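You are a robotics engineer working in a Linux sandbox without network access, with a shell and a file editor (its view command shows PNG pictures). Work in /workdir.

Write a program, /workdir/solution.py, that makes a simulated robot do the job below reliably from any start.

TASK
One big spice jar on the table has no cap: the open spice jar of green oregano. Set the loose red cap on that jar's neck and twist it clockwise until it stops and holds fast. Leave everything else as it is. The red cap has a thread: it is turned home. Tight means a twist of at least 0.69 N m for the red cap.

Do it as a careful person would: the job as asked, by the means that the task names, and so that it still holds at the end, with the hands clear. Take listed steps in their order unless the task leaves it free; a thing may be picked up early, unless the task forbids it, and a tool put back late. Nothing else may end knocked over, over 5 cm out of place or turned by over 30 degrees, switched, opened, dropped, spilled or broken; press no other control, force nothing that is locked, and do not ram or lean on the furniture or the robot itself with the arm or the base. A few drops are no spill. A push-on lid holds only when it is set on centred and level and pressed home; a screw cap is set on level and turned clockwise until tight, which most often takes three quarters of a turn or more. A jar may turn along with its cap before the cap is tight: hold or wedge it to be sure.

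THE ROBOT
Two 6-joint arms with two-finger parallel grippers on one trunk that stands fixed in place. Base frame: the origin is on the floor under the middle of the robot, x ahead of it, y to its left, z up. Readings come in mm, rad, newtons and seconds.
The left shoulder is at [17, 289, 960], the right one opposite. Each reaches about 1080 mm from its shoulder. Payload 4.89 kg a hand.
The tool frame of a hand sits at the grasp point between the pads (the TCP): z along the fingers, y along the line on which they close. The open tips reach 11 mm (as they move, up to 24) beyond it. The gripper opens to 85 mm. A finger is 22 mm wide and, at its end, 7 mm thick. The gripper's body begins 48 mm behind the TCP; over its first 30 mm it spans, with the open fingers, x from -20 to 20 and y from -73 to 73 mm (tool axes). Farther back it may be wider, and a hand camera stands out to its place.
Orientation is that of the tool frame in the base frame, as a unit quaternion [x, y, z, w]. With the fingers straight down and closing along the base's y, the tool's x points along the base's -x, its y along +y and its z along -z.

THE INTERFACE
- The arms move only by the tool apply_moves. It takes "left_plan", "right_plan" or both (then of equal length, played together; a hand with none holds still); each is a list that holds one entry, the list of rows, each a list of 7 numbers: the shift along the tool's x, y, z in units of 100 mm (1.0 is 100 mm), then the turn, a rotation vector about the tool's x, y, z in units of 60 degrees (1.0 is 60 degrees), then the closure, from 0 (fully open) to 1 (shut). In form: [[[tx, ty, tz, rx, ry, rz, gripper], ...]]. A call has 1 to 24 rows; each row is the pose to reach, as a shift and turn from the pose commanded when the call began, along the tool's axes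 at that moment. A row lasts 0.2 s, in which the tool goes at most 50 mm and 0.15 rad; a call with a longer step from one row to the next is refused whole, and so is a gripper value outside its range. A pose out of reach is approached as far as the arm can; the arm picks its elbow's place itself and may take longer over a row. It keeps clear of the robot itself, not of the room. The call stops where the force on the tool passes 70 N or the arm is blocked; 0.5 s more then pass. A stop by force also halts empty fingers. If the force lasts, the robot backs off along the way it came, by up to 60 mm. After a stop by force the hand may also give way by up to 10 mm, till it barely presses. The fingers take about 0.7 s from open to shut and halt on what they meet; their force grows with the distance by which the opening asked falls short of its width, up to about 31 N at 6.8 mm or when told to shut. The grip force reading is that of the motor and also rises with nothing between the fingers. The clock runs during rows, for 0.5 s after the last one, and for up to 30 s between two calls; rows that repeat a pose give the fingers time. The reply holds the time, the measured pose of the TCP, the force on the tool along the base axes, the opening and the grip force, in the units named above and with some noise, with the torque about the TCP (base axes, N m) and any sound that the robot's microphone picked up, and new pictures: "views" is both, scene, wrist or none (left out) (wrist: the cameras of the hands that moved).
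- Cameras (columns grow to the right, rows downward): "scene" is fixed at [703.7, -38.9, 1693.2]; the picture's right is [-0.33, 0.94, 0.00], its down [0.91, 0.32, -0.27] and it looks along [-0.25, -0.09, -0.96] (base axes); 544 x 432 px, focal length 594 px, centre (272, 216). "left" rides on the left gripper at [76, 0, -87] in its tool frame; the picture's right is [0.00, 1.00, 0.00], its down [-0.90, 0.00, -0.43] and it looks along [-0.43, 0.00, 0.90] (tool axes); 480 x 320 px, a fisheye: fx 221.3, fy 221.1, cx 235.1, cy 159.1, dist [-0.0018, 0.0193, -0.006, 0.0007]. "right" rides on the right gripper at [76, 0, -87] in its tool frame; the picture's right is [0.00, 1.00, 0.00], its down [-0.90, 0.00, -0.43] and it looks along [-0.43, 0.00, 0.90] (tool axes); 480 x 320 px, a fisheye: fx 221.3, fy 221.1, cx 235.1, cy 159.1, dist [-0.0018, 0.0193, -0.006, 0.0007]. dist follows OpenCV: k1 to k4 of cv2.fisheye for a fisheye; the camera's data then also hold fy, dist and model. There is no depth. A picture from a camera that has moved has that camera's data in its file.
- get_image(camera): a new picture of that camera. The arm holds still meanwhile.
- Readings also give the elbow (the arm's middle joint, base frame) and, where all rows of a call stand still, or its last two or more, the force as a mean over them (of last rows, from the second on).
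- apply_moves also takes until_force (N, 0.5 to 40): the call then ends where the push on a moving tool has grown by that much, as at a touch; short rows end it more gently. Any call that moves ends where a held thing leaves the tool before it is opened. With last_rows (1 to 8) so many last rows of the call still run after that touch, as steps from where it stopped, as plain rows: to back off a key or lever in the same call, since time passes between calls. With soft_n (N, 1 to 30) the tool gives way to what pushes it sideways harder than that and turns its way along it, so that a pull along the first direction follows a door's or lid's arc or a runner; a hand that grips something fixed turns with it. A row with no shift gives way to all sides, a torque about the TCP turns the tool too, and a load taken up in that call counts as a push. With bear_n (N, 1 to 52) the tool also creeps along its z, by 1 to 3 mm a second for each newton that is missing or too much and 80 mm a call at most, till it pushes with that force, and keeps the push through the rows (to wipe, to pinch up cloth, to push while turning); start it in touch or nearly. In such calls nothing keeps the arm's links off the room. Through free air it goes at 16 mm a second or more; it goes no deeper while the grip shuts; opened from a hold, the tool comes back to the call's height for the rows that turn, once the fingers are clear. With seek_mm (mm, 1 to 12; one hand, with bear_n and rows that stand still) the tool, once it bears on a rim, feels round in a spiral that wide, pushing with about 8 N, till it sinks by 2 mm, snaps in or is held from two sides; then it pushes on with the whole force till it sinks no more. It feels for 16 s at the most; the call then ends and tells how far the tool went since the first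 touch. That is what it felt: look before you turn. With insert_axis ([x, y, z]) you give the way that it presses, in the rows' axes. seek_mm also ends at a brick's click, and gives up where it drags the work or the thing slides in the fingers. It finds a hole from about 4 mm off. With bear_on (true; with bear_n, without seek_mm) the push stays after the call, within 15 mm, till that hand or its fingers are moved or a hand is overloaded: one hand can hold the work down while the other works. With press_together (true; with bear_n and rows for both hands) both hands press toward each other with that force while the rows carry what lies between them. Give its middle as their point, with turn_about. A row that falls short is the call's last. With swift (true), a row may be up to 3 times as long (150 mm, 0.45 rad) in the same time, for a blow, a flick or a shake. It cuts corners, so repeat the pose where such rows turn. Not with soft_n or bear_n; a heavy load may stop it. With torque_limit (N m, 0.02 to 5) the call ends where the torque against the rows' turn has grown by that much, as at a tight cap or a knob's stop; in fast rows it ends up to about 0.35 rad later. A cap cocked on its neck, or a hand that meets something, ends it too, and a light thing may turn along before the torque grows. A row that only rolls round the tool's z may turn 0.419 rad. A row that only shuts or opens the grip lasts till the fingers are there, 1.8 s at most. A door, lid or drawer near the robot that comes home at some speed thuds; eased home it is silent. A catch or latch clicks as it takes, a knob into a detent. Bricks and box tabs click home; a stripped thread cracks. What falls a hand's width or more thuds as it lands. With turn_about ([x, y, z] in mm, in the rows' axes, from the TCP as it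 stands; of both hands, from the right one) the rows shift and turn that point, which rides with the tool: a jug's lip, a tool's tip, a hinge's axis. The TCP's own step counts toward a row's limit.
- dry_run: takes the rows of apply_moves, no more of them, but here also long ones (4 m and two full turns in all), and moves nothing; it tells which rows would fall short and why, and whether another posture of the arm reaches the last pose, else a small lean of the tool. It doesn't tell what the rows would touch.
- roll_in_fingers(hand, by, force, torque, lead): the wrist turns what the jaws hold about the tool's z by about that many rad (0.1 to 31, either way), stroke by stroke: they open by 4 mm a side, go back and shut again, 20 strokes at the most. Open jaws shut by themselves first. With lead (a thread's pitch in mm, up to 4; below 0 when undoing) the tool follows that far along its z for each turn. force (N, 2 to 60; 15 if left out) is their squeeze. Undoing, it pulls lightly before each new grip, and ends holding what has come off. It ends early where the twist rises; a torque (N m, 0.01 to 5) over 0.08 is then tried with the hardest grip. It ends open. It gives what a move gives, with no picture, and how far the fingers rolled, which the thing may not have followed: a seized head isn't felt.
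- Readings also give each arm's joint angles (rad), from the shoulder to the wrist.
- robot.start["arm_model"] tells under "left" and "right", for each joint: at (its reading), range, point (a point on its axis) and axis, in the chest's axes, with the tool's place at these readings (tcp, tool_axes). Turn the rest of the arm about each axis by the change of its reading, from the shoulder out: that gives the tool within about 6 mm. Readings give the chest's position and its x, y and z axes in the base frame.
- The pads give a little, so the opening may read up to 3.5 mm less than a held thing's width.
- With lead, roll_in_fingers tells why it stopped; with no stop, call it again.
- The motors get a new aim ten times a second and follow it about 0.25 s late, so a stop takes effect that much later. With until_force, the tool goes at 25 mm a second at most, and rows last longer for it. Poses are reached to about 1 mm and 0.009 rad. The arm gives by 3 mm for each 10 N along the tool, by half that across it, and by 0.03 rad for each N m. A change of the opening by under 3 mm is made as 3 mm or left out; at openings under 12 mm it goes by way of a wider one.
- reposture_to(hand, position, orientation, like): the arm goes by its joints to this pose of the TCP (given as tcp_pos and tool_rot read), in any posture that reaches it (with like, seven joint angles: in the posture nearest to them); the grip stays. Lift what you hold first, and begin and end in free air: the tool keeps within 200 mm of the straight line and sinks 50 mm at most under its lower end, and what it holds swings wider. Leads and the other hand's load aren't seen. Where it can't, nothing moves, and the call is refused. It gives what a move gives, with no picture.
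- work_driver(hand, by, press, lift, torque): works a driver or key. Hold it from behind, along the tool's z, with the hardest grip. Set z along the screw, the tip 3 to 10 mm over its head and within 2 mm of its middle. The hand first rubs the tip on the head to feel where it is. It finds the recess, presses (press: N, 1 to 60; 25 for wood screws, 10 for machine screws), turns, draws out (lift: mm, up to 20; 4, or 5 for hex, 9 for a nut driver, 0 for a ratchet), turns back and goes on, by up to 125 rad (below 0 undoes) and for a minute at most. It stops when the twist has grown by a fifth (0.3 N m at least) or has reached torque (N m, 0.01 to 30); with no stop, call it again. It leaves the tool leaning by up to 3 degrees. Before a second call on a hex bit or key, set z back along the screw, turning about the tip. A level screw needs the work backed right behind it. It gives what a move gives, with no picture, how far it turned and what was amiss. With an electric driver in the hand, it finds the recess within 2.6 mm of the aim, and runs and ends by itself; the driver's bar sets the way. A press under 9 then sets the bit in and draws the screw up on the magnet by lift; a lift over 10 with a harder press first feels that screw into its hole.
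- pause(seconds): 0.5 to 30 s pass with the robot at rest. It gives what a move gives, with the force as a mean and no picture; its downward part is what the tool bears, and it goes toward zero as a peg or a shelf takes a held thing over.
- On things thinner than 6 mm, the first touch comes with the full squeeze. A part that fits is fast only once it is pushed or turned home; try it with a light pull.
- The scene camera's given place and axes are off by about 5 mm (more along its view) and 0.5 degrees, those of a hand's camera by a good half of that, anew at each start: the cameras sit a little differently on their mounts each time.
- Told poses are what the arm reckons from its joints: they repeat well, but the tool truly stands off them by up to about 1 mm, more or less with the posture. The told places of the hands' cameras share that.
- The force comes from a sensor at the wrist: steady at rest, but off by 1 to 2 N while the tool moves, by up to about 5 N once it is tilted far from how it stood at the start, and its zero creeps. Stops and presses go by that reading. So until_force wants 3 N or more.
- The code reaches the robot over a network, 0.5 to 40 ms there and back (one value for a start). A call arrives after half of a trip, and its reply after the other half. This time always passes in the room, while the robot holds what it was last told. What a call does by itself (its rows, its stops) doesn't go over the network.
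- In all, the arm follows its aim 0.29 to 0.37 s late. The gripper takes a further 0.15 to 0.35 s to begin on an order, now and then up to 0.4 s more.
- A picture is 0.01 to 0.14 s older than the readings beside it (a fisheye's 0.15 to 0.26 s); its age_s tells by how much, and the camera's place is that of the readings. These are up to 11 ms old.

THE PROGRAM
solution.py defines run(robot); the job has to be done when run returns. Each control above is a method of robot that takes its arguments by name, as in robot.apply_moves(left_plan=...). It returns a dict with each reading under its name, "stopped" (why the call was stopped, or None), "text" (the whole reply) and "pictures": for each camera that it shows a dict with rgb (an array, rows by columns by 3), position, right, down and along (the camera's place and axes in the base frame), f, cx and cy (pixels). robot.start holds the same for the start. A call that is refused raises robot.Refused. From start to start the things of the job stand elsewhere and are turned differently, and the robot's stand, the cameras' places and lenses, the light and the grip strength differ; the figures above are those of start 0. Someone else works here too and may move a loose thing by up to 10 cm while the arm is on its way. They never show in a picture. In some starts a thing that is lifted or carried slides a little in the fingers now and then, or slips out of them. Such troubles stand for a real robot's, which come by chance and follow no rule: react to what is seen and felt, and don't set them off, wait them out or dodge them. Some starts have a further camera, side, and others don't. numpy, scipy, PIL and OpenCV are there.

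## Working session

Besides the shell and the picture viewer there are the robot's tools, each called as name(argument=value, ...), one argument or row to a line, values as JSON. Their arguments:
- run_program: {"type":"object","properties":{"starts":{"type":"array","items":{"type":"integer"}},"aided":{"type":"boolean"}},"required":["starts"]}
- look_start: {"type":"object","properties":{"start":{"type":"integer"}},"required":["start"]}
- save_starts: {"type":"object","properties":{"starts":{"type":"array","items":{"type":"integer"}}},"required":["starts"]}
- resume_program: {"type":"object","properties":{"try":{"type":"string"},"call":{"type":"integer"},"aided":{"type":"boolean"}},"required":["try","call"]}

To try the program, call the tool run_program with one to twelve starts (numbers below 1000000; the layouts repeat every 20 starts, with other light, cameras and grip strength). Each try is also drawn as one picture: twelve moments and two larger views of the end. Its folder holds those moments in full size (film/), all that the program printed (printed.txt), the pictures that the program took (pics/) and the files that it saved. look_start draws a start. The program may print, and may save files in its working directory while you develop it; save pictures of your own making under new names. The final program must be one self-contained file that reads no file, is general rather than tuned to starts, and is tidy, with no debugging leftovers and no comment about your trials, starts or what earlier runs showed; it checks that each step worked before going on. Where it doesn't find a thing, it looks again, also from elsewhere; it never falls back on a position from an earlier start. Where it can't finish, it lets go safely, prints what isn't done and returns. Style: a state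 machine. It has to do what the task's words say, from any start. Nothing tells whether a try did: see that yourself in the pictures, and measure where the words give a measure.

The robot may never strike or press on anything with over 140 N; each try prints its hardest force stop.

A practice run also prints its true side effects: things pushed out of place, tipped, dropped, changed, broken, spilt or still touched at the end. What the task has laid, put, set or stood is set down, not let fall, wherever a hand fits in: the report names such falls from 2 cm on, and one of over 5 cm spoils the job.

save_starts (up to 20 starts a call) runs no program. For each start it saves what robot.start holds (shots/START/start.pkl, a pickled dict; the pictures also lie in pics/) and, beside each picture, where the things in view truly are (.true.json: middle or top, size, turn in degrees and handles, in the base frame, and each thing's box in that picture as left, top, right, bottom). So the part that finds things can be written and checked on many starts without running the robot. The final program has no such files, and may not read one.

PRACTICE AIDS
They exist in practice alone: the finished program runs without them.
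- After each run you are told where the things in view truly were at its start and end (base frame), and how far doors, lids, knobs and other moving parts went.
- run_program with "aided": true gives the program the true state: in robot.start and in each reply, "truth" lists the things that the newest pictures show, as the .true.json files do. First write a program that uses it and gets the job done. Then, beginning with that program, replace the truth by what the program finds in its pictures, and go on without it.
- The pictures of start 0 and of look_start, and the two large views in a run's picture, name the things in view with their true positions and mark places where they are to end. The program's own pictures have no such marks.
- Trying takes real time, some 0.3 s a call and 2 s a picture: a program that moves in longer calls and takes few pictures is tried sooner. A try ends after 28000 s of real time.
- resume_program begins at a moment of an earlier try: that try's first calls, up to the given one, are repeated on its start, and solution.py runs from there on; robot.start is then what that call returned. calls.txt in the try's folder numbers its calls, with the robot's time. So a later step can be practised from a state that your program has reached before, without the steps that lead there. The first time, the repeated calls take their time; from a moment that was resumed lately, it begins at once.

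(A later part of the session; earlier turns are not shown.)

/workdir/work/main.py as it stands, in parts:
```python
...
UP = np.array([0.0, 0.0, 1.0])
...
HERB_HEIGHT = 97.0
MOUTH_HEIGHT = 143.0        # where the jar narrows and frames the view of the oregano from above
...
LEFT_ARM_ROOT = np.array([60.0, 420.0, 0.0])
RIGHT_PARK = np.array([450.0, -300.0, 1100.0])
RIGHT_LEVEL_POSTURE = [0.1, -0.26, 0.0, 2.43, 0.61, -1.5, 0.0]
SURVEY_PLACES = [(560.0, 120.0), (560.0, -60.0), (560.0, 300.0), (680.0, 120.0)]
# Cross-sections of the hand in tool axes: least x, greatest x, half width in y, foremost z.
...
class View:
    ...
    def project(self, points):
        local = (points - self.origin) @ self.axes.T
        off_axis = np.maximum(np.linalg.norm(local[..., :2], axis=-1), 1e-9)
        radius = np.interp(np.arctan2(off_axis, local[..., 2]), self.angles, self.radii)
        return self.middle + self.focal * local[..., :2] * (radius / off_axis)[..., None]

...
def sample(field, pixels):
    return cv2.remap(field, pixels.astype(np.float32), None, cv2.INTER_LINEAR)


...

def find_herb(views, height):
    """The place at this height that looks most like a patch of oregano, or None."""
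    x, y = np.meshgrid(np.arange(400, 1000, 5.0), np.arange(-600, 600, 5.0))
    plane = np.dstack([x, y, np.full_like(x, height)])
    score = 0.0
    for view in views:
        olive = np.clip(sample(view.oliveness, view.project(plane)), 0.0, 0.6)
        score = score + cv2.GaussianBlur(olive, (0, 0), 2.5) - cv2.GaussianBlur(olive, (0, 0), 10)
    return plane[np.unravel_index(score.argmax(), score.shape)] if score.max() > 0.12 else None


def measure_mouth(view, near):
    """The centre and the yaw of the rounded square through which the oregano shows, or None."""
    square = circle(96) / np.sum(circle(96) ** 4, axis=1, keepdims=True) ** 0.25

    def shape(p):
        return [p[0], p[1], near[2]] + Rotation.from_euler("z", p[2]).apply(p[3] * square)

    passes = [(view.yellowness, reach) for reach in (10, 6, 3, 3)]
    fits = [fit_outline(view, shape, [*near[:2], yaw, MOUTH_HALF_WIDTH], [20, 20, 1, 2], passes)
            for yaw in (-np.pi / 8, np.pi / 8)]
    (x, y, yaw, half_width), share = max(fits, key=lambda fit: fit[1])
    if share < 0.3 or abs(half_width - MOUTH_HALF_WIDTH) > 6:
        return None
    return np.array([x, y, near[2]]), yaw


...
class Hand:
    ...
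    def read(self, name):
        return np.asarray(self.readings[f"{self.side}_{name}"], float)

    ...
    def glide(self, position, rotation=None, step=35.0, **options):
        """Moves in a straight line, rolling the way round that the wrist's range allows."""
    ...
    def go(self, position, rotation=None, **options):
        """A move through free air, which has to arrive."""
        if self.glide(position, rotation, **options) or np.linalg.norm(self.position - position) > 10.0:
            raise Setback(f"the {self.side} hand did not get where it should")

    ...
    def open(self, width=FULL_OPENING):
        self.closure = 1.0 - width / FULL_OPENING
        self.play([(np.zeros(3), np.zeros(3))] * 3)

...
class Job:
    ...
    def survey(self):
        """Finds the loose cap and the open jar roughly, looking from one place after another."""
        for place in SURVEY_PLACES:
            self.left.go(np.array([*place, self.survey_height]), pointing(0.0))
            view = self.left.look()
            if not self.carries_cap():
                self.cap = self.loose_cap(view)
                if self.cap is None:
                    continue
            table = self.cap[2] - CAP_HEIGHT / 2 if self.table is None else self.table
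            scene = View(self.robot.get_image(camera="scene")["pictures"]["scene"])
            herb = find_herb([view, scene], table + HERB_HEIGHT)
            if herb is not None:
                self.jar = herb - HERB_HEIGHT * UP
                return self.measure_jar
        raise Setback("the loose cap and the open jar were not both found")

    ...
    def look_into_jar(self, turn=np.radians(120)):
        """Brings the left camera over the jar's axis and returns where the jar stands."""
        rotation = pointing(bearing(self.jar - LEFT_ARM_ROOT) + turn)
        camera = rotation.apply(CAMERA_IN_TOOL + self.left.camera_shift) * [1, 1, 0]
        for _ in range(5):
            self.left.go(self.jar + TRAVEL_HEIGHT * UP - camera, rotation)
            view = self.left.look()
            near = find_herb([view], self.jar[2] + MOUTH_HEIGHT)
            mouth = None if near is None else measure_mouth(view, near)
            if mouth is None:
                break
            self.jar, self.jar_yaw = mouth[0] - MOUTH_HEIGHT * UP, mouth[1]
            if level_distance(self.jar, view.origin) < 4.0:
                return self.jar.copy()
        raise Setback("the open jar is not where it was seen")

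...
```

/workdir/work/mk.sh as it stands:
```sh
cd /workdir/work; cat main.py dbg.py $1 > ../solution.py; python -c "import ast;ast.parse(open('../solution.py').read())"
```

```bash
cd /workdir/work; python - <<'EOF'
s=open('main.py').read()
def rep(a,b):
    global s
    assert s.count(a)==1,a
    s=s.replace(a,b)
a=s.index('def find_herb'); b=s.index('def measure_mouth')
s=s[:a]+'''def find_herb(views, centre, reach):
    """The place, level with centre and within reach of it in x and y, that looks most like oregano."""
    x, y = np.meshgrid(*[np.arange(-r - 100.0, r + 101.0, 5.0) for r in reach])
    plane = centre + np.dstack([x, y, 0 * x])
    score = 0.0
    for view in views:
        olive = np.clip(sample(view.oliveness, view.project(plane)), 0.0, 0.6)
        score = score + cv2.GaussianBlur(olive, (0, 0), 2.5) - cv2.GaussianBlur(olive, (0, 0), 10)
    score[(np.abs(x) > reach[0]) | (np.abs(y) > reach[1])] = 0.0
    best = np.unravel_index(score.argmax(), score.shape)
    return plane[best] if score[best] > 0.07 * len(views) else None


'''+s[b:]
rep("herb = find_herb([view, scene], table + HERB_HEIGHT)","herb = find_herb([view, scene], np.array([*WORK_CENTRE, table + HERB_HEIGHT]), WORK_REACH)")
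rep("near = find_herb([view], self.jar[2] + MOUTH_HEIGHT)","near = find_herb([view], self.jar + MOUTH_HEIGHT * UP, (45.0, 45.0))")
rep("RIGHT_PARK = np.array([450.0, -300.0, 1100.0])","RIGHT_PARK = np.array([420.0, -340.0, 1100.0])")
rep("SURVEY_PLACES = [","WORK_CENTRE, WORK_REACH = (745.0, 75.0), (205.0, 375.0)\nSURVEY_PLACES = [")
rep("        for place in SURVEY_PLACES:","        for place in np.roll(SURVEY_PLACES, -len(self.setbacks), axis=0):")
rep('''        if self.glide(position, rotation, **options) or np.linalg.norm(self.position - position) > 10.0:
''','''        stopped = self.glide(position, rotation, **options)
        if not stopped and np.linalg.norm(self.position - position) > 3.0:
            stopped = self.glide(position, rotation, **options)
        if stopped or np.linalg.norm(self.position - position) > 8.0:
''')
open('main.py','w').write(s)
EOF
sh mk.sh
```

```text
(no output)
```

run_program(
  starts=[100,101,102,103,104,105,106,107,108,109,110,119],
)

```text
start 100: the program ran to its end; ended at 157 s after 80 calls; force stops 0; side effects: none; picture: runs/014_start100/film.png
truly, at the start (base frame, mm): big spice jar middle [634.0, -109.0, 842.0], turned -5.0 degrees; red cap middle [692.0, -235.0, 935.0], turned -172.0 degrees; red cap middle [700.0, -315.0, 935.0], turned -164.0 degrees; lid middle [785.0, -365.0, 988.0], turned -130.0 degrees; big spice jar middle [692.0, -235.0, 842.0], turned -172.0 degrees; slotted wooden block middle [818.0, 180.0, 852.0], turned 179.0 degrees; big spice jar middle [700.0, -315.0, 842.0], turned -164.0 degrees; small pot lid middle [765.0, -25.0, 893.0], turned 180.0 degrees; red cap middle [650.0, 50.0, 769.0], turned 180.0 degrees; vinegar bottle middle [785.0, -365.0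, 876.0], turned -130.0 degrees; flatbread press lid middle [667.0, -530.0, 886.0], turned to 0.0 degrees (shut 0.0, open 60.0); steel pot middle [765.0, -25.0, 817.0], turned 180.0 degrees; clear food tub middle [797.0, -172.0, 820.0], turned 180.0 degrees; round flatbread press middle [679.0, -553.0, 891.0], turned -152.0 degrees
truly, at the end (base frame, mm): big spice jar middle [633.0, -113.0, 842.0], turned -8.0 degrees; red cap middle [633.0, -113.0, 935.0], turned 35.0 degrees; small pot lid middle [765.0, -25.0, 893.0], turned 180.0 degrees; red cap middle [700.0, -315.0, 935.0], turned -164.0 degrees; red cap middle [692.0, -235.0, 935.0], turned -172.0 degrees; slotted wooden block middle [818.0, 180.0, 852.0], turned 179.0 degrees; steel pot middle [765.0, -25.0, 817.0], turned 180.0 degrees; flatbread press lid middle [667.0, -530.0, 886.0], turned to 0.0 degrees (shut 0.0, open 60.0); lid middle [785.0, -365.0, 988.0], turned -130.0 degrees; big spice jar middle [700.0, -315.0, 842.0], turned -164.0 degrees; big spice jar middle [692.0, -235.0, 842.0], turned -172.0 degrees; round flatbread press middle [679.0, -553.0, 891.0], turned -152.0 degrees; vinegar bottle middle [785.0, -365.0, 876.0], turned -130.0 degrees
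truly, parts that move: flatbread press lid turns from 0 (shut) to 60 (open) degrees: 0 at the start, 0 to 0 on the way, 0 at the end
Done: the cap is on the jar, turned by 262 degrees and tightened with 1.02 N m.

start 101: the program ran to its end; ended at 149 s after 78 calls; force stops 0; side effects: none; picture: runs/014_start101/film.png
truly, at the start (base frame, mm): big spice jar middle [638.0, -44.0, 842.0], turned 88.0 degrees; red cap middle [700.0, -265.0, 935.0], turned -164.0 degrees; red cap middle [692.0, -185.0, 935.0], turned -172.0 degrees; lid middle [785.0, -315.0, 988.0], turned -130.0 degrees; slotted wooden block middle [818.0, 230.0, 852.0], turned 179.0 degrees; big spice jar middle [700.0, -265.0, 842.0], turned -164.0 degrees; big spice jar middle [692.0, -185.0, 842.0], turned -172.0 degrees; small pot lid middle [765.0, 25.0, 893.0], turned 180.0 degrees; vinegar bottle middle [785.0, -315.0, 876.0], turned -130.0 degrees; flatbread press lid middle [667.0, -480.0, 886.0], turned to 0.0 degrees (shut 0.0, open 60.0); red cap middle [650.0, 100.0, 769.0], turned 180.0 degrees; round flatbread press middle [679.0, -503.0, 891.0], turned -152.0 degrees; steel pot middle [765.0, 25.0, 817.0], turned 180.0 degrees; clear food tub middle [797.0, -122.0, 820.0], turned 180.0 degrees; casserole lid middle [1015.0, 185.0, 919.0], turned 180.0 degrees; clear bag middle [885.0, -225.0, 808.0]
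truly, at the end (base frame, mm): big spice jar middle [638.0, -42.0, 842.0], turned 89.0 degrees; red cap middle [638.0, -42.0, 935.0], turned 40.0 degrees; small pot lid middle [765.0, 25.0, 893.0], turned 180.0 degrees; red cap middle [700.0, -265.0, 935.0], turned -164.0 degrees; red cap middle [692.0, -185.0, 935.0], turned -172.0 degrees; flatbread press lid middle [667.0, -480.0, 886.0], turned to 0.0 degrees (shut 0.0, open 60.0); steel pot middle [765.0, 25.0, 817.0], turned 180.0 degrees; lid middle [785.0, -315.0, 988.0], turned -130.0 degrees; slotted wooden block middle [818.0, 230.0, 852.0], turned 179.0 degrees; big spice jar middle [700.0, -265.0, 842.0], turned -164.0 degrees; round flatbread press middle [679.0, -503.0, 891.0], turned -152.0 degrees; big spice jar middle [692.0, -185.0, 842.0], turned -172.0 degrees; vinegar bottle middle [785.0, -315.0, 876.0], turned -130.0 degrees; clear food tub middle [797.0, -122.0, 820.0], turned 180.0 degrees
truly, parts that move: flatbread press lid turns from 0 (shut) to 60 (open) degrees: 0 at the start, 0 to 0 on the way, 0 at the end
Done: the cap is on the jar, turned by 261 degrees and tightened with 1.02 N m.

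start 102: the program ran to its end; ended at 153 s after 77 calls; force stops 0; side effects: none; picture: runs/014_start102/film.png
truly, at the start (base frame, mm): big spice jar middle [682.0, -8.0, 842.0], turned 67.0 degrees; red cap middle [742.0, -135.0, 935.0], turned -172.0 degrees; red cap middle [750.0, -215.0, 935.0], turned -164.0 degrees; lid middle [835.0, -265.0, 988.0], turned -130.0 degrees; big spice jar middle [742.0, -135.0, 842.0], turned -172.0 degrees; big spice jar middle [750.0, -215.0, 842.0], turned -164.0 degrees; flatbread press lid middle [717.0, -430.0, 886.0], turned to 0.0 degrees (shut 0.0, open 60.0); vinegar bottle middle [835.0, -265.0, 876.0], turned -130.0 degrees; small pot lid middle [815.0, 75.0, 893.0], turned 180.0 degrees; round flatbread press middle [729.0, -453.0, 891.0], turned -152.0 degrees; clear food tub middle [847.0, -72.0, 820.0], turned 180.0 degrees; red cap middle [700.0, 150.0, 769.0], turned 180.0 degrees
truly, at the end (base frame, mm): big spice jar middle [683.0, -8.0, 842.0], turned 67.0 degrees; red cap middle [683.0, -8.0, 935.0], turned 44.0 degrees; flatbread press lid middle [717.0, -430.0, 886.0], turned to 0.0 degrees (shut 0.0, open 60.0); small pot lid middle [815.0, 75.0, 893.0], turned 180.0 degrees; red cap middle [742.0, -135.0, 935.0], turned -172.0 degrees; red cap middle [750.0, -215.0, 935.0], turned -164.0 degrees; round flatbread press middle [729.0, -453.0, 891.0], turned -152.0 degrees; lid middle [835.0, -265.0, 988.0], turned -130.0 degrees; steel pot middle [815.0, 75.0, 817.0], turned 180.0 degrees; big spice jar middle [750.0, -215.0, 842.0], turned -164.0 degrees
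truly, parts that move: flatbread press lid turns from 0 (shut) to 60 (open) degrees: 0 at the start, 0 to 0 on the way, 0 at the end
Done: the cap is on the jar, turned by 261 degrees and tightened with 1.01 N m.

start 103: the program ran to its end; ended at 161 s after 85 calls; force stops 0; side effects: none; picture: runs/014_start103/film.png
truly, at the start (base frame, mm): big spice jar middle [628.0, -72.0, 842.0], turned -80.0 degrees; red cap middle [692.0, -185.0, 935.0], turned -172.0 degrees; red cap middle [700.0, -265.0, 935.0], turned -164.0 degrees; lid middle [785.0, -315.0, 988.0], turned -130.0 degrees; big spice jar middle [692.0, -185.0, 842.0], turned -172.0 degrees; big spice jar middle [700.0, -265.0, 842.0], turned -164.0 degrees; small pot lid middle [765.0, 25.0, 893.0], turned -180.0 degrees; vinegar bottle middle [785.0, -315.0, 876.0], turned -130.0 degrees; red cap middle [650.0, 100.0, 769.0], turned -180.0 degrees; flatbread press lid middle [667.0, -480.0, 886.0], turned to 0.0 degrees (shut 0.0, open 60.0); clear food tub middle [797.0, -122.0, 820.0], turned -180.0 degrees; slotted wooden block middle [818.0, 230.0, 852.0], turned 179.0 degrees; steel pot middle [765.0, 25.0, 817.0], turned -180.0 degrees; round flatbread press middle [680.0, -503.0, 891.0], turned -152.0 degrees
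truly, at the end (base frame, mm): big spice jar middle [628.0, -72.0, 842.0], turned -80.0 degrees; red cap middle [628.0, -72.0, 935.0], turned 49.0 degrees; red cap middle [700.0, -265.0, 935.0], turned -164.0 degrees; small pot lid middle [765.0, 25.0, 893.0], turned -180.0 degrees; red cap middle [692.0, -185.0, 935.0], turned -172.0 degrees; flatbread press lid middle [667.0, -480.0, 886.0], turned to 0.0 degrees (shut 0.0, open 60.0); lid middle [785.0, -315.0, 988.0], turned -130.0 degrees; big spice jar middle [700.0, -265.0, 842.0], turned -164.0 degrees; round flatbread press middle [680.0, -503.0, 891.0], turned -152.0 degrees; steel pot middle [765.0, 25.0, 817.0], turned -180.0 degrees; slotted wooden block middle [818.0, 230.0, 852.0], turned 179.0 degrees; big spice jar middle [692.0, -185.0, 842.0], turned -172.0 degrees; vinegar bottle middle [785.0, -315.0, 876.0], turned -130.0 degrees
truly, parts that move: flatbread press lid turns from 0 (shut) to 60 (open) degrees: 0 at the start, 0 to 0 on the way, 0 at the end
Done: the cap is on the jar, turned by 262 degrees and tightened with 1.03 N m.

start 104: the program ran to its end; ended at 156 s after 80 calls; force stops 0; side effects: none; picture: runs/014_start104/film.png
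truly, at the start (base frame, mm): big spice jar middle [683.0, 1.0, 842.0], turned 176.0 degrees; red cap middle [750.0, -265.0, 935.0], turned -164.0 degrees; red cap middle [742.0, -185.0, 935.0], turned -172.0 degrees; lid middle [835.0, -315.0, 988.0], turned -130.0 degrees; big spice jar middle [750.0, -265.0, 842.0], turned -164.0 degrees; big spice jar middle [742.0, -185.0, 842.0], turned -172.0 degrees; flatbread press lid middle [717.0, -480.0, 886.0], turned to 0.0 degrees (shut 0.0, open 60.0); vinegar bottle middle [835.0, -315.0, 876.0], turned -130.0 degrees; round flatbread press middle [729.0, -503.0, 891.0], turned -152.0 degrees; clear food tub middle [847.0, -122.0, 820.0], turned 180.0 degrees; white cap middle [915.0, -515.0, 1029.0], turned -160.0 degrees; red cap middle [700.0, 100.0, 769.0], turned 180.0 degrees; small pot lid middle [815.0, 25.0, 893.0], turned 180.0 degrees; clear bag middle [935.0, -225.0, 808.0]; napkin ring middle [909.0, -225.0, 777.0], turned -180.0 degrees; slotted wooden block middle [868.0, 230.0, 852.0], turned 179.0 degrees
truly, at the end (base frame, mm): big spice jar middle [684.0, 3.0, 842.0], turned 177.0 degrees; red cap middle [684.0, 3.0, 935.0], turned 47.0 degrees; small pot lid middle [815.0, 25.0, 893.0], turned 180.0 degrees; red cap middle [750.0, -265.0, 935.0], turned -164.0 degrees; red cap middle [742.0, -185.0, 935.0], turned -172.0 degrees; steel pot middle [815.0, 25.0, 817.0], turned 180.0 degrees; flatbread press lid middle [717.0, -480.0, 886.0], turned to 0.0 degrees (shut 0.0, open 60.0); slotted wooden block middle [868.0, 230.0, 852.0], turned 179.0 degrees; lid middle [835.0, -315.0, 988.0], turned -130.0 degrees; big spice jar middle [742.0, -185.0, 842.0], turned -172.0 degrees; round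 flatbread press middle [729.0, -503.0, 891.0], turned -152.0 degrees; big spice jar middle [750.0, -265.0, 842.0], turned -164.0 degrees
truly, parts that move: flatbread press lid turns from 0 (shut) to 60 (open) degrees: 0 at the start, 0 to 0 on the way, 0 at the end
Done: the cap is on the jar, turned by 263 degrees and tightened with 1.05 N m.

start 105: the program ran to its end; ended at 180 s after 90 calls; force stops 0; side effects: none; picture: runs/014_start105/film.png
truly, at the start (base frame, mm): big spice jar middle [633.0, 31.0, 842.0], turned -17.0 degrees; red cap middle [692.0, -135.0, 935.0], turned -172.0 degrees; red cap middle [700.0, -215.0, 935.0], turned -164.0 degrees; big spice jar middle [692.0, -135.0, 842.0], turned -172.0 degrees; lid middle [785.0, -265.0, 988.0], turned -130.0 degrees; big spice jar middle [700.0, -215.0, 842.0], turned -164.0 degrees; vinegar bottle middle [785.0, -265.0, 876.0], turned -130.0 degrees; flatbread press lid middle [667.0, -430.0, 886.0], turned to 0.0 degrees (shut 0.0, open 60.0); clear food tub middle [797.0, -72.0, 820.0], turned 180.0 degrees; small pot lid middle [765.0, 75.0, 893.0], turned 180.0 degrees; round flatbread press middle [679.0, -453.0, 891.0], turned -152.0 degrees; slotted wooden block middle [818.0, 280.0, 852.0], turned 179.0 degrees; steel pot middle [765.0, 75.0, 817.0], turned 180.0 degrees; napkin ring middle [859.0, -175.0, 777.0], turned -180.0 degrees; clear bag middle [885.0, -175.0, 808.0]; red cap middle [650.0, 150.0, 769.0], turned 180.0 degrees
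truly, at the end (base frame, mm): big spice jar middle [633.0, 31.0, 842.0], turned -17.0 degrees; red cap middle [633.0, 31.0, 935.0], turned 33.0 degrees; small pot lid middle [765.0, 75.0, 893.0], turned 180.0 degrees; flatbread press lid middle [667.0, -430.0, 886.0], turned to 0.0 degrees (shut 0.0, open 60.0); red cap middle [692.0, -135.0, 935.0], turned -172.0 degrees; red cap middle [700.0, -215.0, 935.0], turned -164.0 degrees; round flatbread press middle [679.0, -453.0, 891.0], turned -152.0 degrees; lid middle [785.0, -265.0, 988.0], turned -130.0 degrees; steel pot middle [765.0, 75.0, 817.0], turned 180.0 degrees; big spice jar middle [700.0, -215.0, 842.0], turned -164.0 degrees; big spice jar middle [692.0, -135.0, 842.0], turned -172.0 degrees; slotted wooden block middle [818.0, 280.0, 852.0], turned 179.0 degrees; clear food tub middle [797.0, -72.0, 820.0], turned 180.0 degrees; vinegar bottle middle [785.0, -265.0, 876.0], turned -130.0 degrees
truly, parts that move: flatbread press lid turns from 0 (shut) to 60 (open) degrees: 0 at the start, 0 to 0 on the way, 0 at the end
Done: the cap is on the jar, turned by 268 degrees and tightened with 1.01 N m.

start 106: the program ran to its end; ended at 152 s after 79 calls; force stops 0; side effects: none; picture: runs/014_start106/film.png
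truly, at the start (base frame, mm): big spice jar middle [632.0, -20.0, 842.0], turned -18.0 degrees; red cap middle [700.0, -215.0, 935.0], turned -164.0 degrees; red cap middle [692.0, -135.0, 935.0], turned -172.0 degrees; lid middle [785.0, -265.0, 988.0], turned -130.0 degrees; big spice jar middle [700.0, -215.0, 842.0], turned -164.0 degrees; big spice jar middle [692.0, -135.0, 842.0], turned -172.0 degrees; flatbread press lid middle [667.0, -430.0, 886.0], turned to 0.0 degrees (shut 0.0, open 60.0); small pot lid middle [765.0, 75.0, 893.0], turned 180.0 degrees; vinegar bottle middle [785.0, -265.0, 876.0], turned -130.0 degrees; red cap middle [650.0, 150.0, 769.0], turned 180.0 degrees; round flatbread press middle [679.0, -453.0, 891.0], turned -152.0 degrees; slotted wooden block middle [818.0, 280.0, 852.0], turned 179.0 degrees
truly, at the end (base frame, mm): big spice jar middle [632.0, -20.0, 842.0], turned -18.0 degrees; red cap middle [632.0, -20.0, 935.0], turned 37.0 degrees; flatbread press lid middle [667.0, -430.0, 886.0], turned to 0.0 degrees (shut 0.0, open 60.0); red cap middle [700.0, -215.0, 935.0], turned -164.0 degrees; small pot lid middle [765.0, 75.0, 893.0], turned 180.0 degrees; red cap middle [692.0, -135.0, 935.0], turned -172.0 degrees; round flatbread press middle [679.0, -453.0, 891.0], turned -152.0 degrees; lid middle [785.0, -265.0, 988.0], turned -130.0 degrees; big spice jar middle [700.0, -215.0, 842.0], turned -164.0 degrees; steel pot middle [765.0, 75.0, 817.0], turned 180.0 degrees; big spice jar middle [692.0, -135.0, 842.0], turned -172.0 degrees; slotted wooden block middle [818.0, 280.0, 852.0], turned 179.0 degrees; vinegar bottle middle [785.0, -265.0, 876.0], turned -130.0 degrees
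truly, parts that move: flatbread press lid turns from 0 (shut) to 60 (open) degrees: 0 at the start, 0 to 0 on the way, 0 at the end
Done: the cap is on the jar, turned by 263 degrees and tightened with 1.02 N m.

start 107: the program ran to its end; ended at 158 s after 81 calls; force stops 0; side effects: none; picture: runs/014_start107/film.png
truly, at the start (base frame, mm): big spice jar middle [678.0, -34.0, 842.0], turned 108.0 degrees; red cap middle [742.0, -185.0, 935.0], turned -172.0 degrees; red cap middle [750.0, -265.0, 935.0], turned -164.0 degrees; big spice jar middle [742.0, -185.0, 842.0], turned -172.0 degrees; big spice jar middle [750.0, -265.0, 842.0], turned -164.0 degrees; lid middle [835.0, -315.0, 988.0], turned -130.0 degrees; small pot lid middle [815.0, 25.0, 893.0], turned -180.0 degrees; vinegar bottle middle [835.0, -315.0, 876.0], turned -130.0 degrees; flatbread press lid middle [717.0, -480.0, 886.0], turned to 0.0 degrees (shut 0.0, open 60.0); clear food tub middle [847.0, -122.0, 820.0], turned -180.0 degrees; steel pot middle [815.0, 25.0, 817.0], turned -180.0 degrees; red cap middle [700.0, 100.0, 769.0], turned -180.0 degrees; slotted wooden block middle [868.0, 230.0, 852.0], turned 179.0 degrees
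truly, at the end (base frame, mm): big spice jar middle [678.0, -34.0, 842.0], turned 108.0 degrees; red cap middle [678.0, -34.0, 935.0], turned 54.0 degrees; red cap middle [750.0, -265.0, 935.0], turned -164.0 degrees; small pot lid middle [815.0, 25.0, 893.0], turned -180.0 degrees; flatbread press lid middle [717.0, -480.0, 886.0], turned to 0.0 degrees (shut 0.0, open 60.0); red cap middle [742.0, -185.0, 935.0], turned -172.0 degrees; lid middle [835.0, -315.0, 988.0], turned -130.0 degrees; round flatbread press middle [730.0, -503.0, 891.0], turned -152.0 degrees; big spice jar middle [750.0, -265.0, 842.0], turned -164.0 degrees; steel pot middle [815.0, 25.0, 817.0], turned -180.0 degrees; big spice jar middle [742.0, -185.0, 842.0], turned -172.0 degrees
truly, parts that move: flatbread press lid turns from 0 (shut) to 60 (open) degrees: 0 at the start, 0 to 0 on the way, 0 at the end
Done: the cap is on the jar, turned by 262 degrees and tightened with 1.03 N m.

start 108: the program ran to its end; ended at 157 s after 79 calls; force stops 0; side effects: none; picture: runs/014_start108/film.png
truly, at the start (base frame, mm): big spice jar middle [635.0, -60.0, 842.0], turned -171.0 degrees; red cap middle [692.0, -185.0, 935.0], turned -172.0 degrees; red cap middle [700.0, -265.0, 935.0], turned -164.0 degrees; lid middle [785.0, -315.0, 988.0], turned -130.0 degrees; big spice jar middle [692.0, -185.0, 842.0], turned -172.0 degrees; big spice jar middle [700.0, -265.0, 842.0], turned -164.0 degrees; vinegar bottle middle [785.0, -315.0, 876.0], turned -130.0 degrees; clear food tub middle [797.0, -122.0, 820.0], turned 180.0 degrees; small pot lid middle [765.0, 25.0, 893.0], turned 180.0 degrees; flatbread press lid middle [667.0, -480.0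, 886.0], turned to 0.0 degrees (shut 0.0, open 60.0); clear bag middle [885.0, -225.0, 808.0]; round flatbread press middle [679.0, -503.0, 891.0], turned -152.0 degrees; white cap middle [865.0, -515.0, 1029.0], turned -160.0 degrees; napkin ring middle [859.0, -225.0, 777.0], turned -180.0 degrees; steel pot middle [765.0, 25.0, 817.0], turned 180.0 degrees; red cap middle [650.0, 100.0, 769.0], turned 180.0 degrees
truly, at the end (base frame, mm): big spice jar middle [635.0, -59.0, 842.0], turned -171.0 degrees; red cap middle [635.0, -59.0, 935.0], turned 38.0 degrees; red cap middle [700.0, -265.0, 935.0], turned -164.0 degrees; small pot lid middle [765.0, 25.0, 893.0], turned 180.0 degrees; red cap middle [692.0, -185.0, 935.0], turned -172.0 degrees; flatbread press lid middle [667.0, -480.0, 886.0], turned to 0.0 degrees (shut 0.0, open 60.0); lid middle [785.0, -315.0, 988.0], turned -130.0 degrees; big spice jar middle [700.0, -265.0, 842.0], turned -164.0 degrees; round flatbread press middle [679.0, -503.0, 891.0], turned -152.0 degrees; steel pot middle [765.0, 25.0, 817.0], turned 180.0 degrees; big spice jar middle [692.0, -185.0, 842.0], turned -172.0 degrees; slotted wooden block middle [818.0, 230.0, 852.0], turned 179.0 degrees; vinegar bottle middle [785.0, -315.0, 876.0], turned -130.0 degrees
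truly, parts that move: flatbread press lid turns from 0 (shut) to 60 (open) degrees: 0 at the start, 0 to 0 on the way, 0 at the end
Done: the cap is on the jar, turned by 262 degrees and tightened with 1.02 N m.

start 109: the program ran to its end; ended at 159 s after 79 calls; force stops 0; side effects: none; picture: runs/014_start109/film.png
truly, at the start (base frame, mm): big spice jar middle [627.0, -65.0, 842.0], turned 179.0 degrees; red cap middle [700.0, -265.0, 935.0], turned -164.0 degrees; lid middle [785.0, -315.0, 988.0], turned -130.0 degrees; red cap middle [692.0, -185.0, 935.0], turned -172.0 degrees; flatbread press lid middle [667.0, -480.0, 886.0], turned to 0.0 degrees (shut 0.0, open 60.0); big spice jar middle [700.0, -265.0, 842.0], turned -164.0 degrees; big spice jar middle [692.0, -185.0, 842.0], turned -172.0 degrees; vinegar bottle middle [785.0, -315.0, 876.0], turned -130.0 degrees; round flatbread press middle [679.0, -503.0, 891.0], turned -152.0 degrees; white cap middle [865.0, -515.0, 1029.0], turned -160.0 degrees; small pot lid middle [765.0, 25.0, 893.0], turned 180.0 degrees; red cap middle [650.0, 100.0, 769.0], turned 180.0 degrees; clear food tub middle [797.0, -122.0, 820.0], turned 180.0 degrees; slotted wooden block middle [818.0, 230.0, 852.0], turned 179.0 degrees
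truly, at the end (base frame, mm): big spice jar middle [627.0, -66.0, 842.0], turned 178.0 degrees; red cap middle [627.0, -66.0, 935.0], turned 7.0 degrees; red cap middle [700.0, -265.0, 935.0], turned -164.0 degrees; red cap middle [692.0, -185.0, 935.0], turned -172.0 degrees; flatbread press lid middle [667.0, -480.0, 886.0], turned to 0.0 degrees (shut 0.0, open 60.0); small pot lid middle [765.0, 25.0, 893.0], turned 180.0 degrees; lid middle [785.0, -315.0, 988.0], turned -130.0 degrees; big spice jar middle [700.0, -265.0, 842.0], turned -164.0 degrees; round flatbread press middle [679.0, -503.0, 891.0], turned -152.0 degrees; big spice jar middle [692.0, -185.0, 842.0], turned -172.0 degrees; steel pot middle [765.0, 25.0, 817.0], turned 180.0 degrees; slotted wooden block middle [818.0, 230.0, 852.0], turned 179.0 degrees; vinegar bottle middle [785.0, -315.0, 876.0], turned -130.0 degrees
truly, parts that move: flatbread press lid turns from 0 (shut) to 60 (open) degrees: 0 at the start, 0 to 0 on the way, 0 at the end
Done: the cap is on the jar, turned by 299 degrees and tightened with 1.02 N m.

start 110: the program ran to its end; ended at 156 s after 78 calls; force stops 0; side effects: none; picture: runs/014_start110/film.png
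truly, at the start (base frame, mm): big spice jar middle [627.0, -42.0, 842.0], turned -99.0 degrees; red cap middle [700.0, -265.0, 935.0], turned -164.0 degrees; lid middle [785.0, -315.0, 988.0], turned -130.0 degrees; red cap middle [692.0, -185.0, 935.0], turned -172.0 degrees; flatbread press lid middle [667.0, -480.0, 886.0], turned to 0.0 degrees (shut 0.0, open 60.0); big spice jar middle [700.0, -265.0, 842.0], turned -164.0 degrees; vinegar bottle middle [785.0, -315.0, 876.0], turned -130.0 degrees; round flatbread press middle [679.0, -503.0, 891.0], turned -152.0 degrees; big spice jar middle [692.0, -185.0, 842.0], turned -172.0 degrees; white cap middle [865.0, -515.0, 1029.0], turned -160.0 degrees; gallon jug middle [869.0, -528.0, 891.0], turned -160.0 degrees; clear food tub middle [797.0, -122.0, 820.0], turned 180.0 degrees; small pot lid middle [765.0, 25.0, 893.0], turned 180.0 degrees; clear bag middle [885.0, -225.0, 808.0]; napkin ring middle [859.0, -225.0, 777.0], turned -180.0 degrees; slotted wooden block middle [818.0, 230.0, 852.0], turned 179.0 degrees
truly, at the end (base frame, mm): big spice jar middle [628.0, -41.0, 842.0], turned -99.0 degrees; red cap middle [628.0, -41.0, 935.0], turned 45.0 degrees; red cap middle [700.0, -265.0, 935.0], turned -164.0 degrees; small pot lid middle [765.0, 25.0, 893.0], turned 180.0 degrees; red cap middle [692.0, -185.0, 935.0], turned -172.0 degrees; flatbread press lid middle [667.0, -480.0, 886.0], turned to 0.0 degrees (shut 0.0, open 60.0); lid middle [785.0, -315.0, 988.0], turned -130.0 degrees; big spice jar middle [700.0, -265.0, 842.0], turned -164.0 degrees; round flatbread press middle [679.0, -503.0, 891.0], turned -152.0 degrees; steel pot middle [765.0, 25.0, 817.0], turned 180.0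 degrees; slotted wooden block middle [818.0, 230.0, 852.0], turned 179.0 degrees; big spice jar middle [692.0, -185.0, 842.0], turned -172.0 degrees; vinegar bottle middle [785.0, -315.0, 876.0], turned -130.0 degrees
truly, parts that move: flatbread press lid turns from 0 (shut) to 60 (open) degrees: 0 at the start, 0 to 0 on the way, 0 at the end
Done: the cap is on the jar, turned by 263 degrees and tightened with 1.04 N m.

start 119: the program ran to its end; ended at 244 s after 136 calls; force stops 0; side effects: none; picture: runs/014_start119/film.png
truly, at the start (base frame, mm): big spice jar middle [629.0, 15.0, 842.0], turned 10.0 degrees; red cap middle [692.0, -185.0, 935.0], turned -172.0 degrees; red cap middle [700.0, -265.0, 935.0], turned -164.0 degrees; lid middle [785.0, -315.0, 988.0], turned -130.0 degrees; big spice jar middle [692.0, -185.0, 842.0], turned -172.0 degrees; big spice jar middle [700.0, -265.0, 842.0], turned -164.0 degrees; small pot lid middle [765.0, 25.0, 893.0], turned 180.0 degrees; vinegar bottle middle [785.0, -315.0, 876.0], turned -130.0 degrees; clear food tub middle [797.0, -122.0, 820.0], turned 180.0 degrees; steel pot middle [765.0, 25.0, 817.0], turned 180.0 degrees; flatbread press lid middle [667.0, -480.0, 886.0], turned to 0.0 degrees (shut 0.0, open 60.0); red cap middle [650.0, 100.0, 769.0], turned 180.0 degrees; clear bag middle [885.0, -225.0, 808.0]; napkin ring middle [859.0, -225.0, 777.0], turned -180.0 degrees; round flatbread press middle [679.0, -503.0, 891.0], turned -152.0 degrees
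truly, at the end (base frame, mm): big spice jar middle [629.0, 15.0, 842.0], turned 9.0 degrees; red cap middle [629.0, 15.0, 935.0], turned 86.0 degrees; red cap middle [700.0, -265.0, 935.0], turned -164.0 degrees; red cap middle [692.0, -185.0, 935.0], turned -172.0 degrees; flatbread press lid middle [667.0, -480.0, 886.0], turned to 0.0 degrees (shut 0.0, open 60.0); small pot lid middle [765.0, 25.0, 893.0], turned 180.0 degrees; lid middle [785.0, -315.0, 988.0], turned -130.0 degrees; big spice jar middle [700.0, -265.0, 842.0], turned -164.0 degrees; round flatbread press middle [679.0, -503.0, 891.0], turned -152.0 degrees; big spice jar middle [692.0, -185.0, 842.0], turned -172.0 degrees; steel pot middle [765.0, 25.0, 817.0], turned 180.0 degrees; slotted wooden block middle [818.0, 230.0, 852.0], turned 179.0 degrees; vinegar bottle middle [785.0, -315.0, 876.0], turned -130.0 degrees
truly, parts that move: flatbread press lid turns from 0 (shut) to 60 (open) degrees: 0 at the start, 0 to 0 on the way, 0 at the end
setback pick_cap the fingers did not reach the table beside the cap
setback pick_cap the cap is not where it was seen
Done: the cap is on the jar, turned by 266 degrees and tightened with 1.01 N m.
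```

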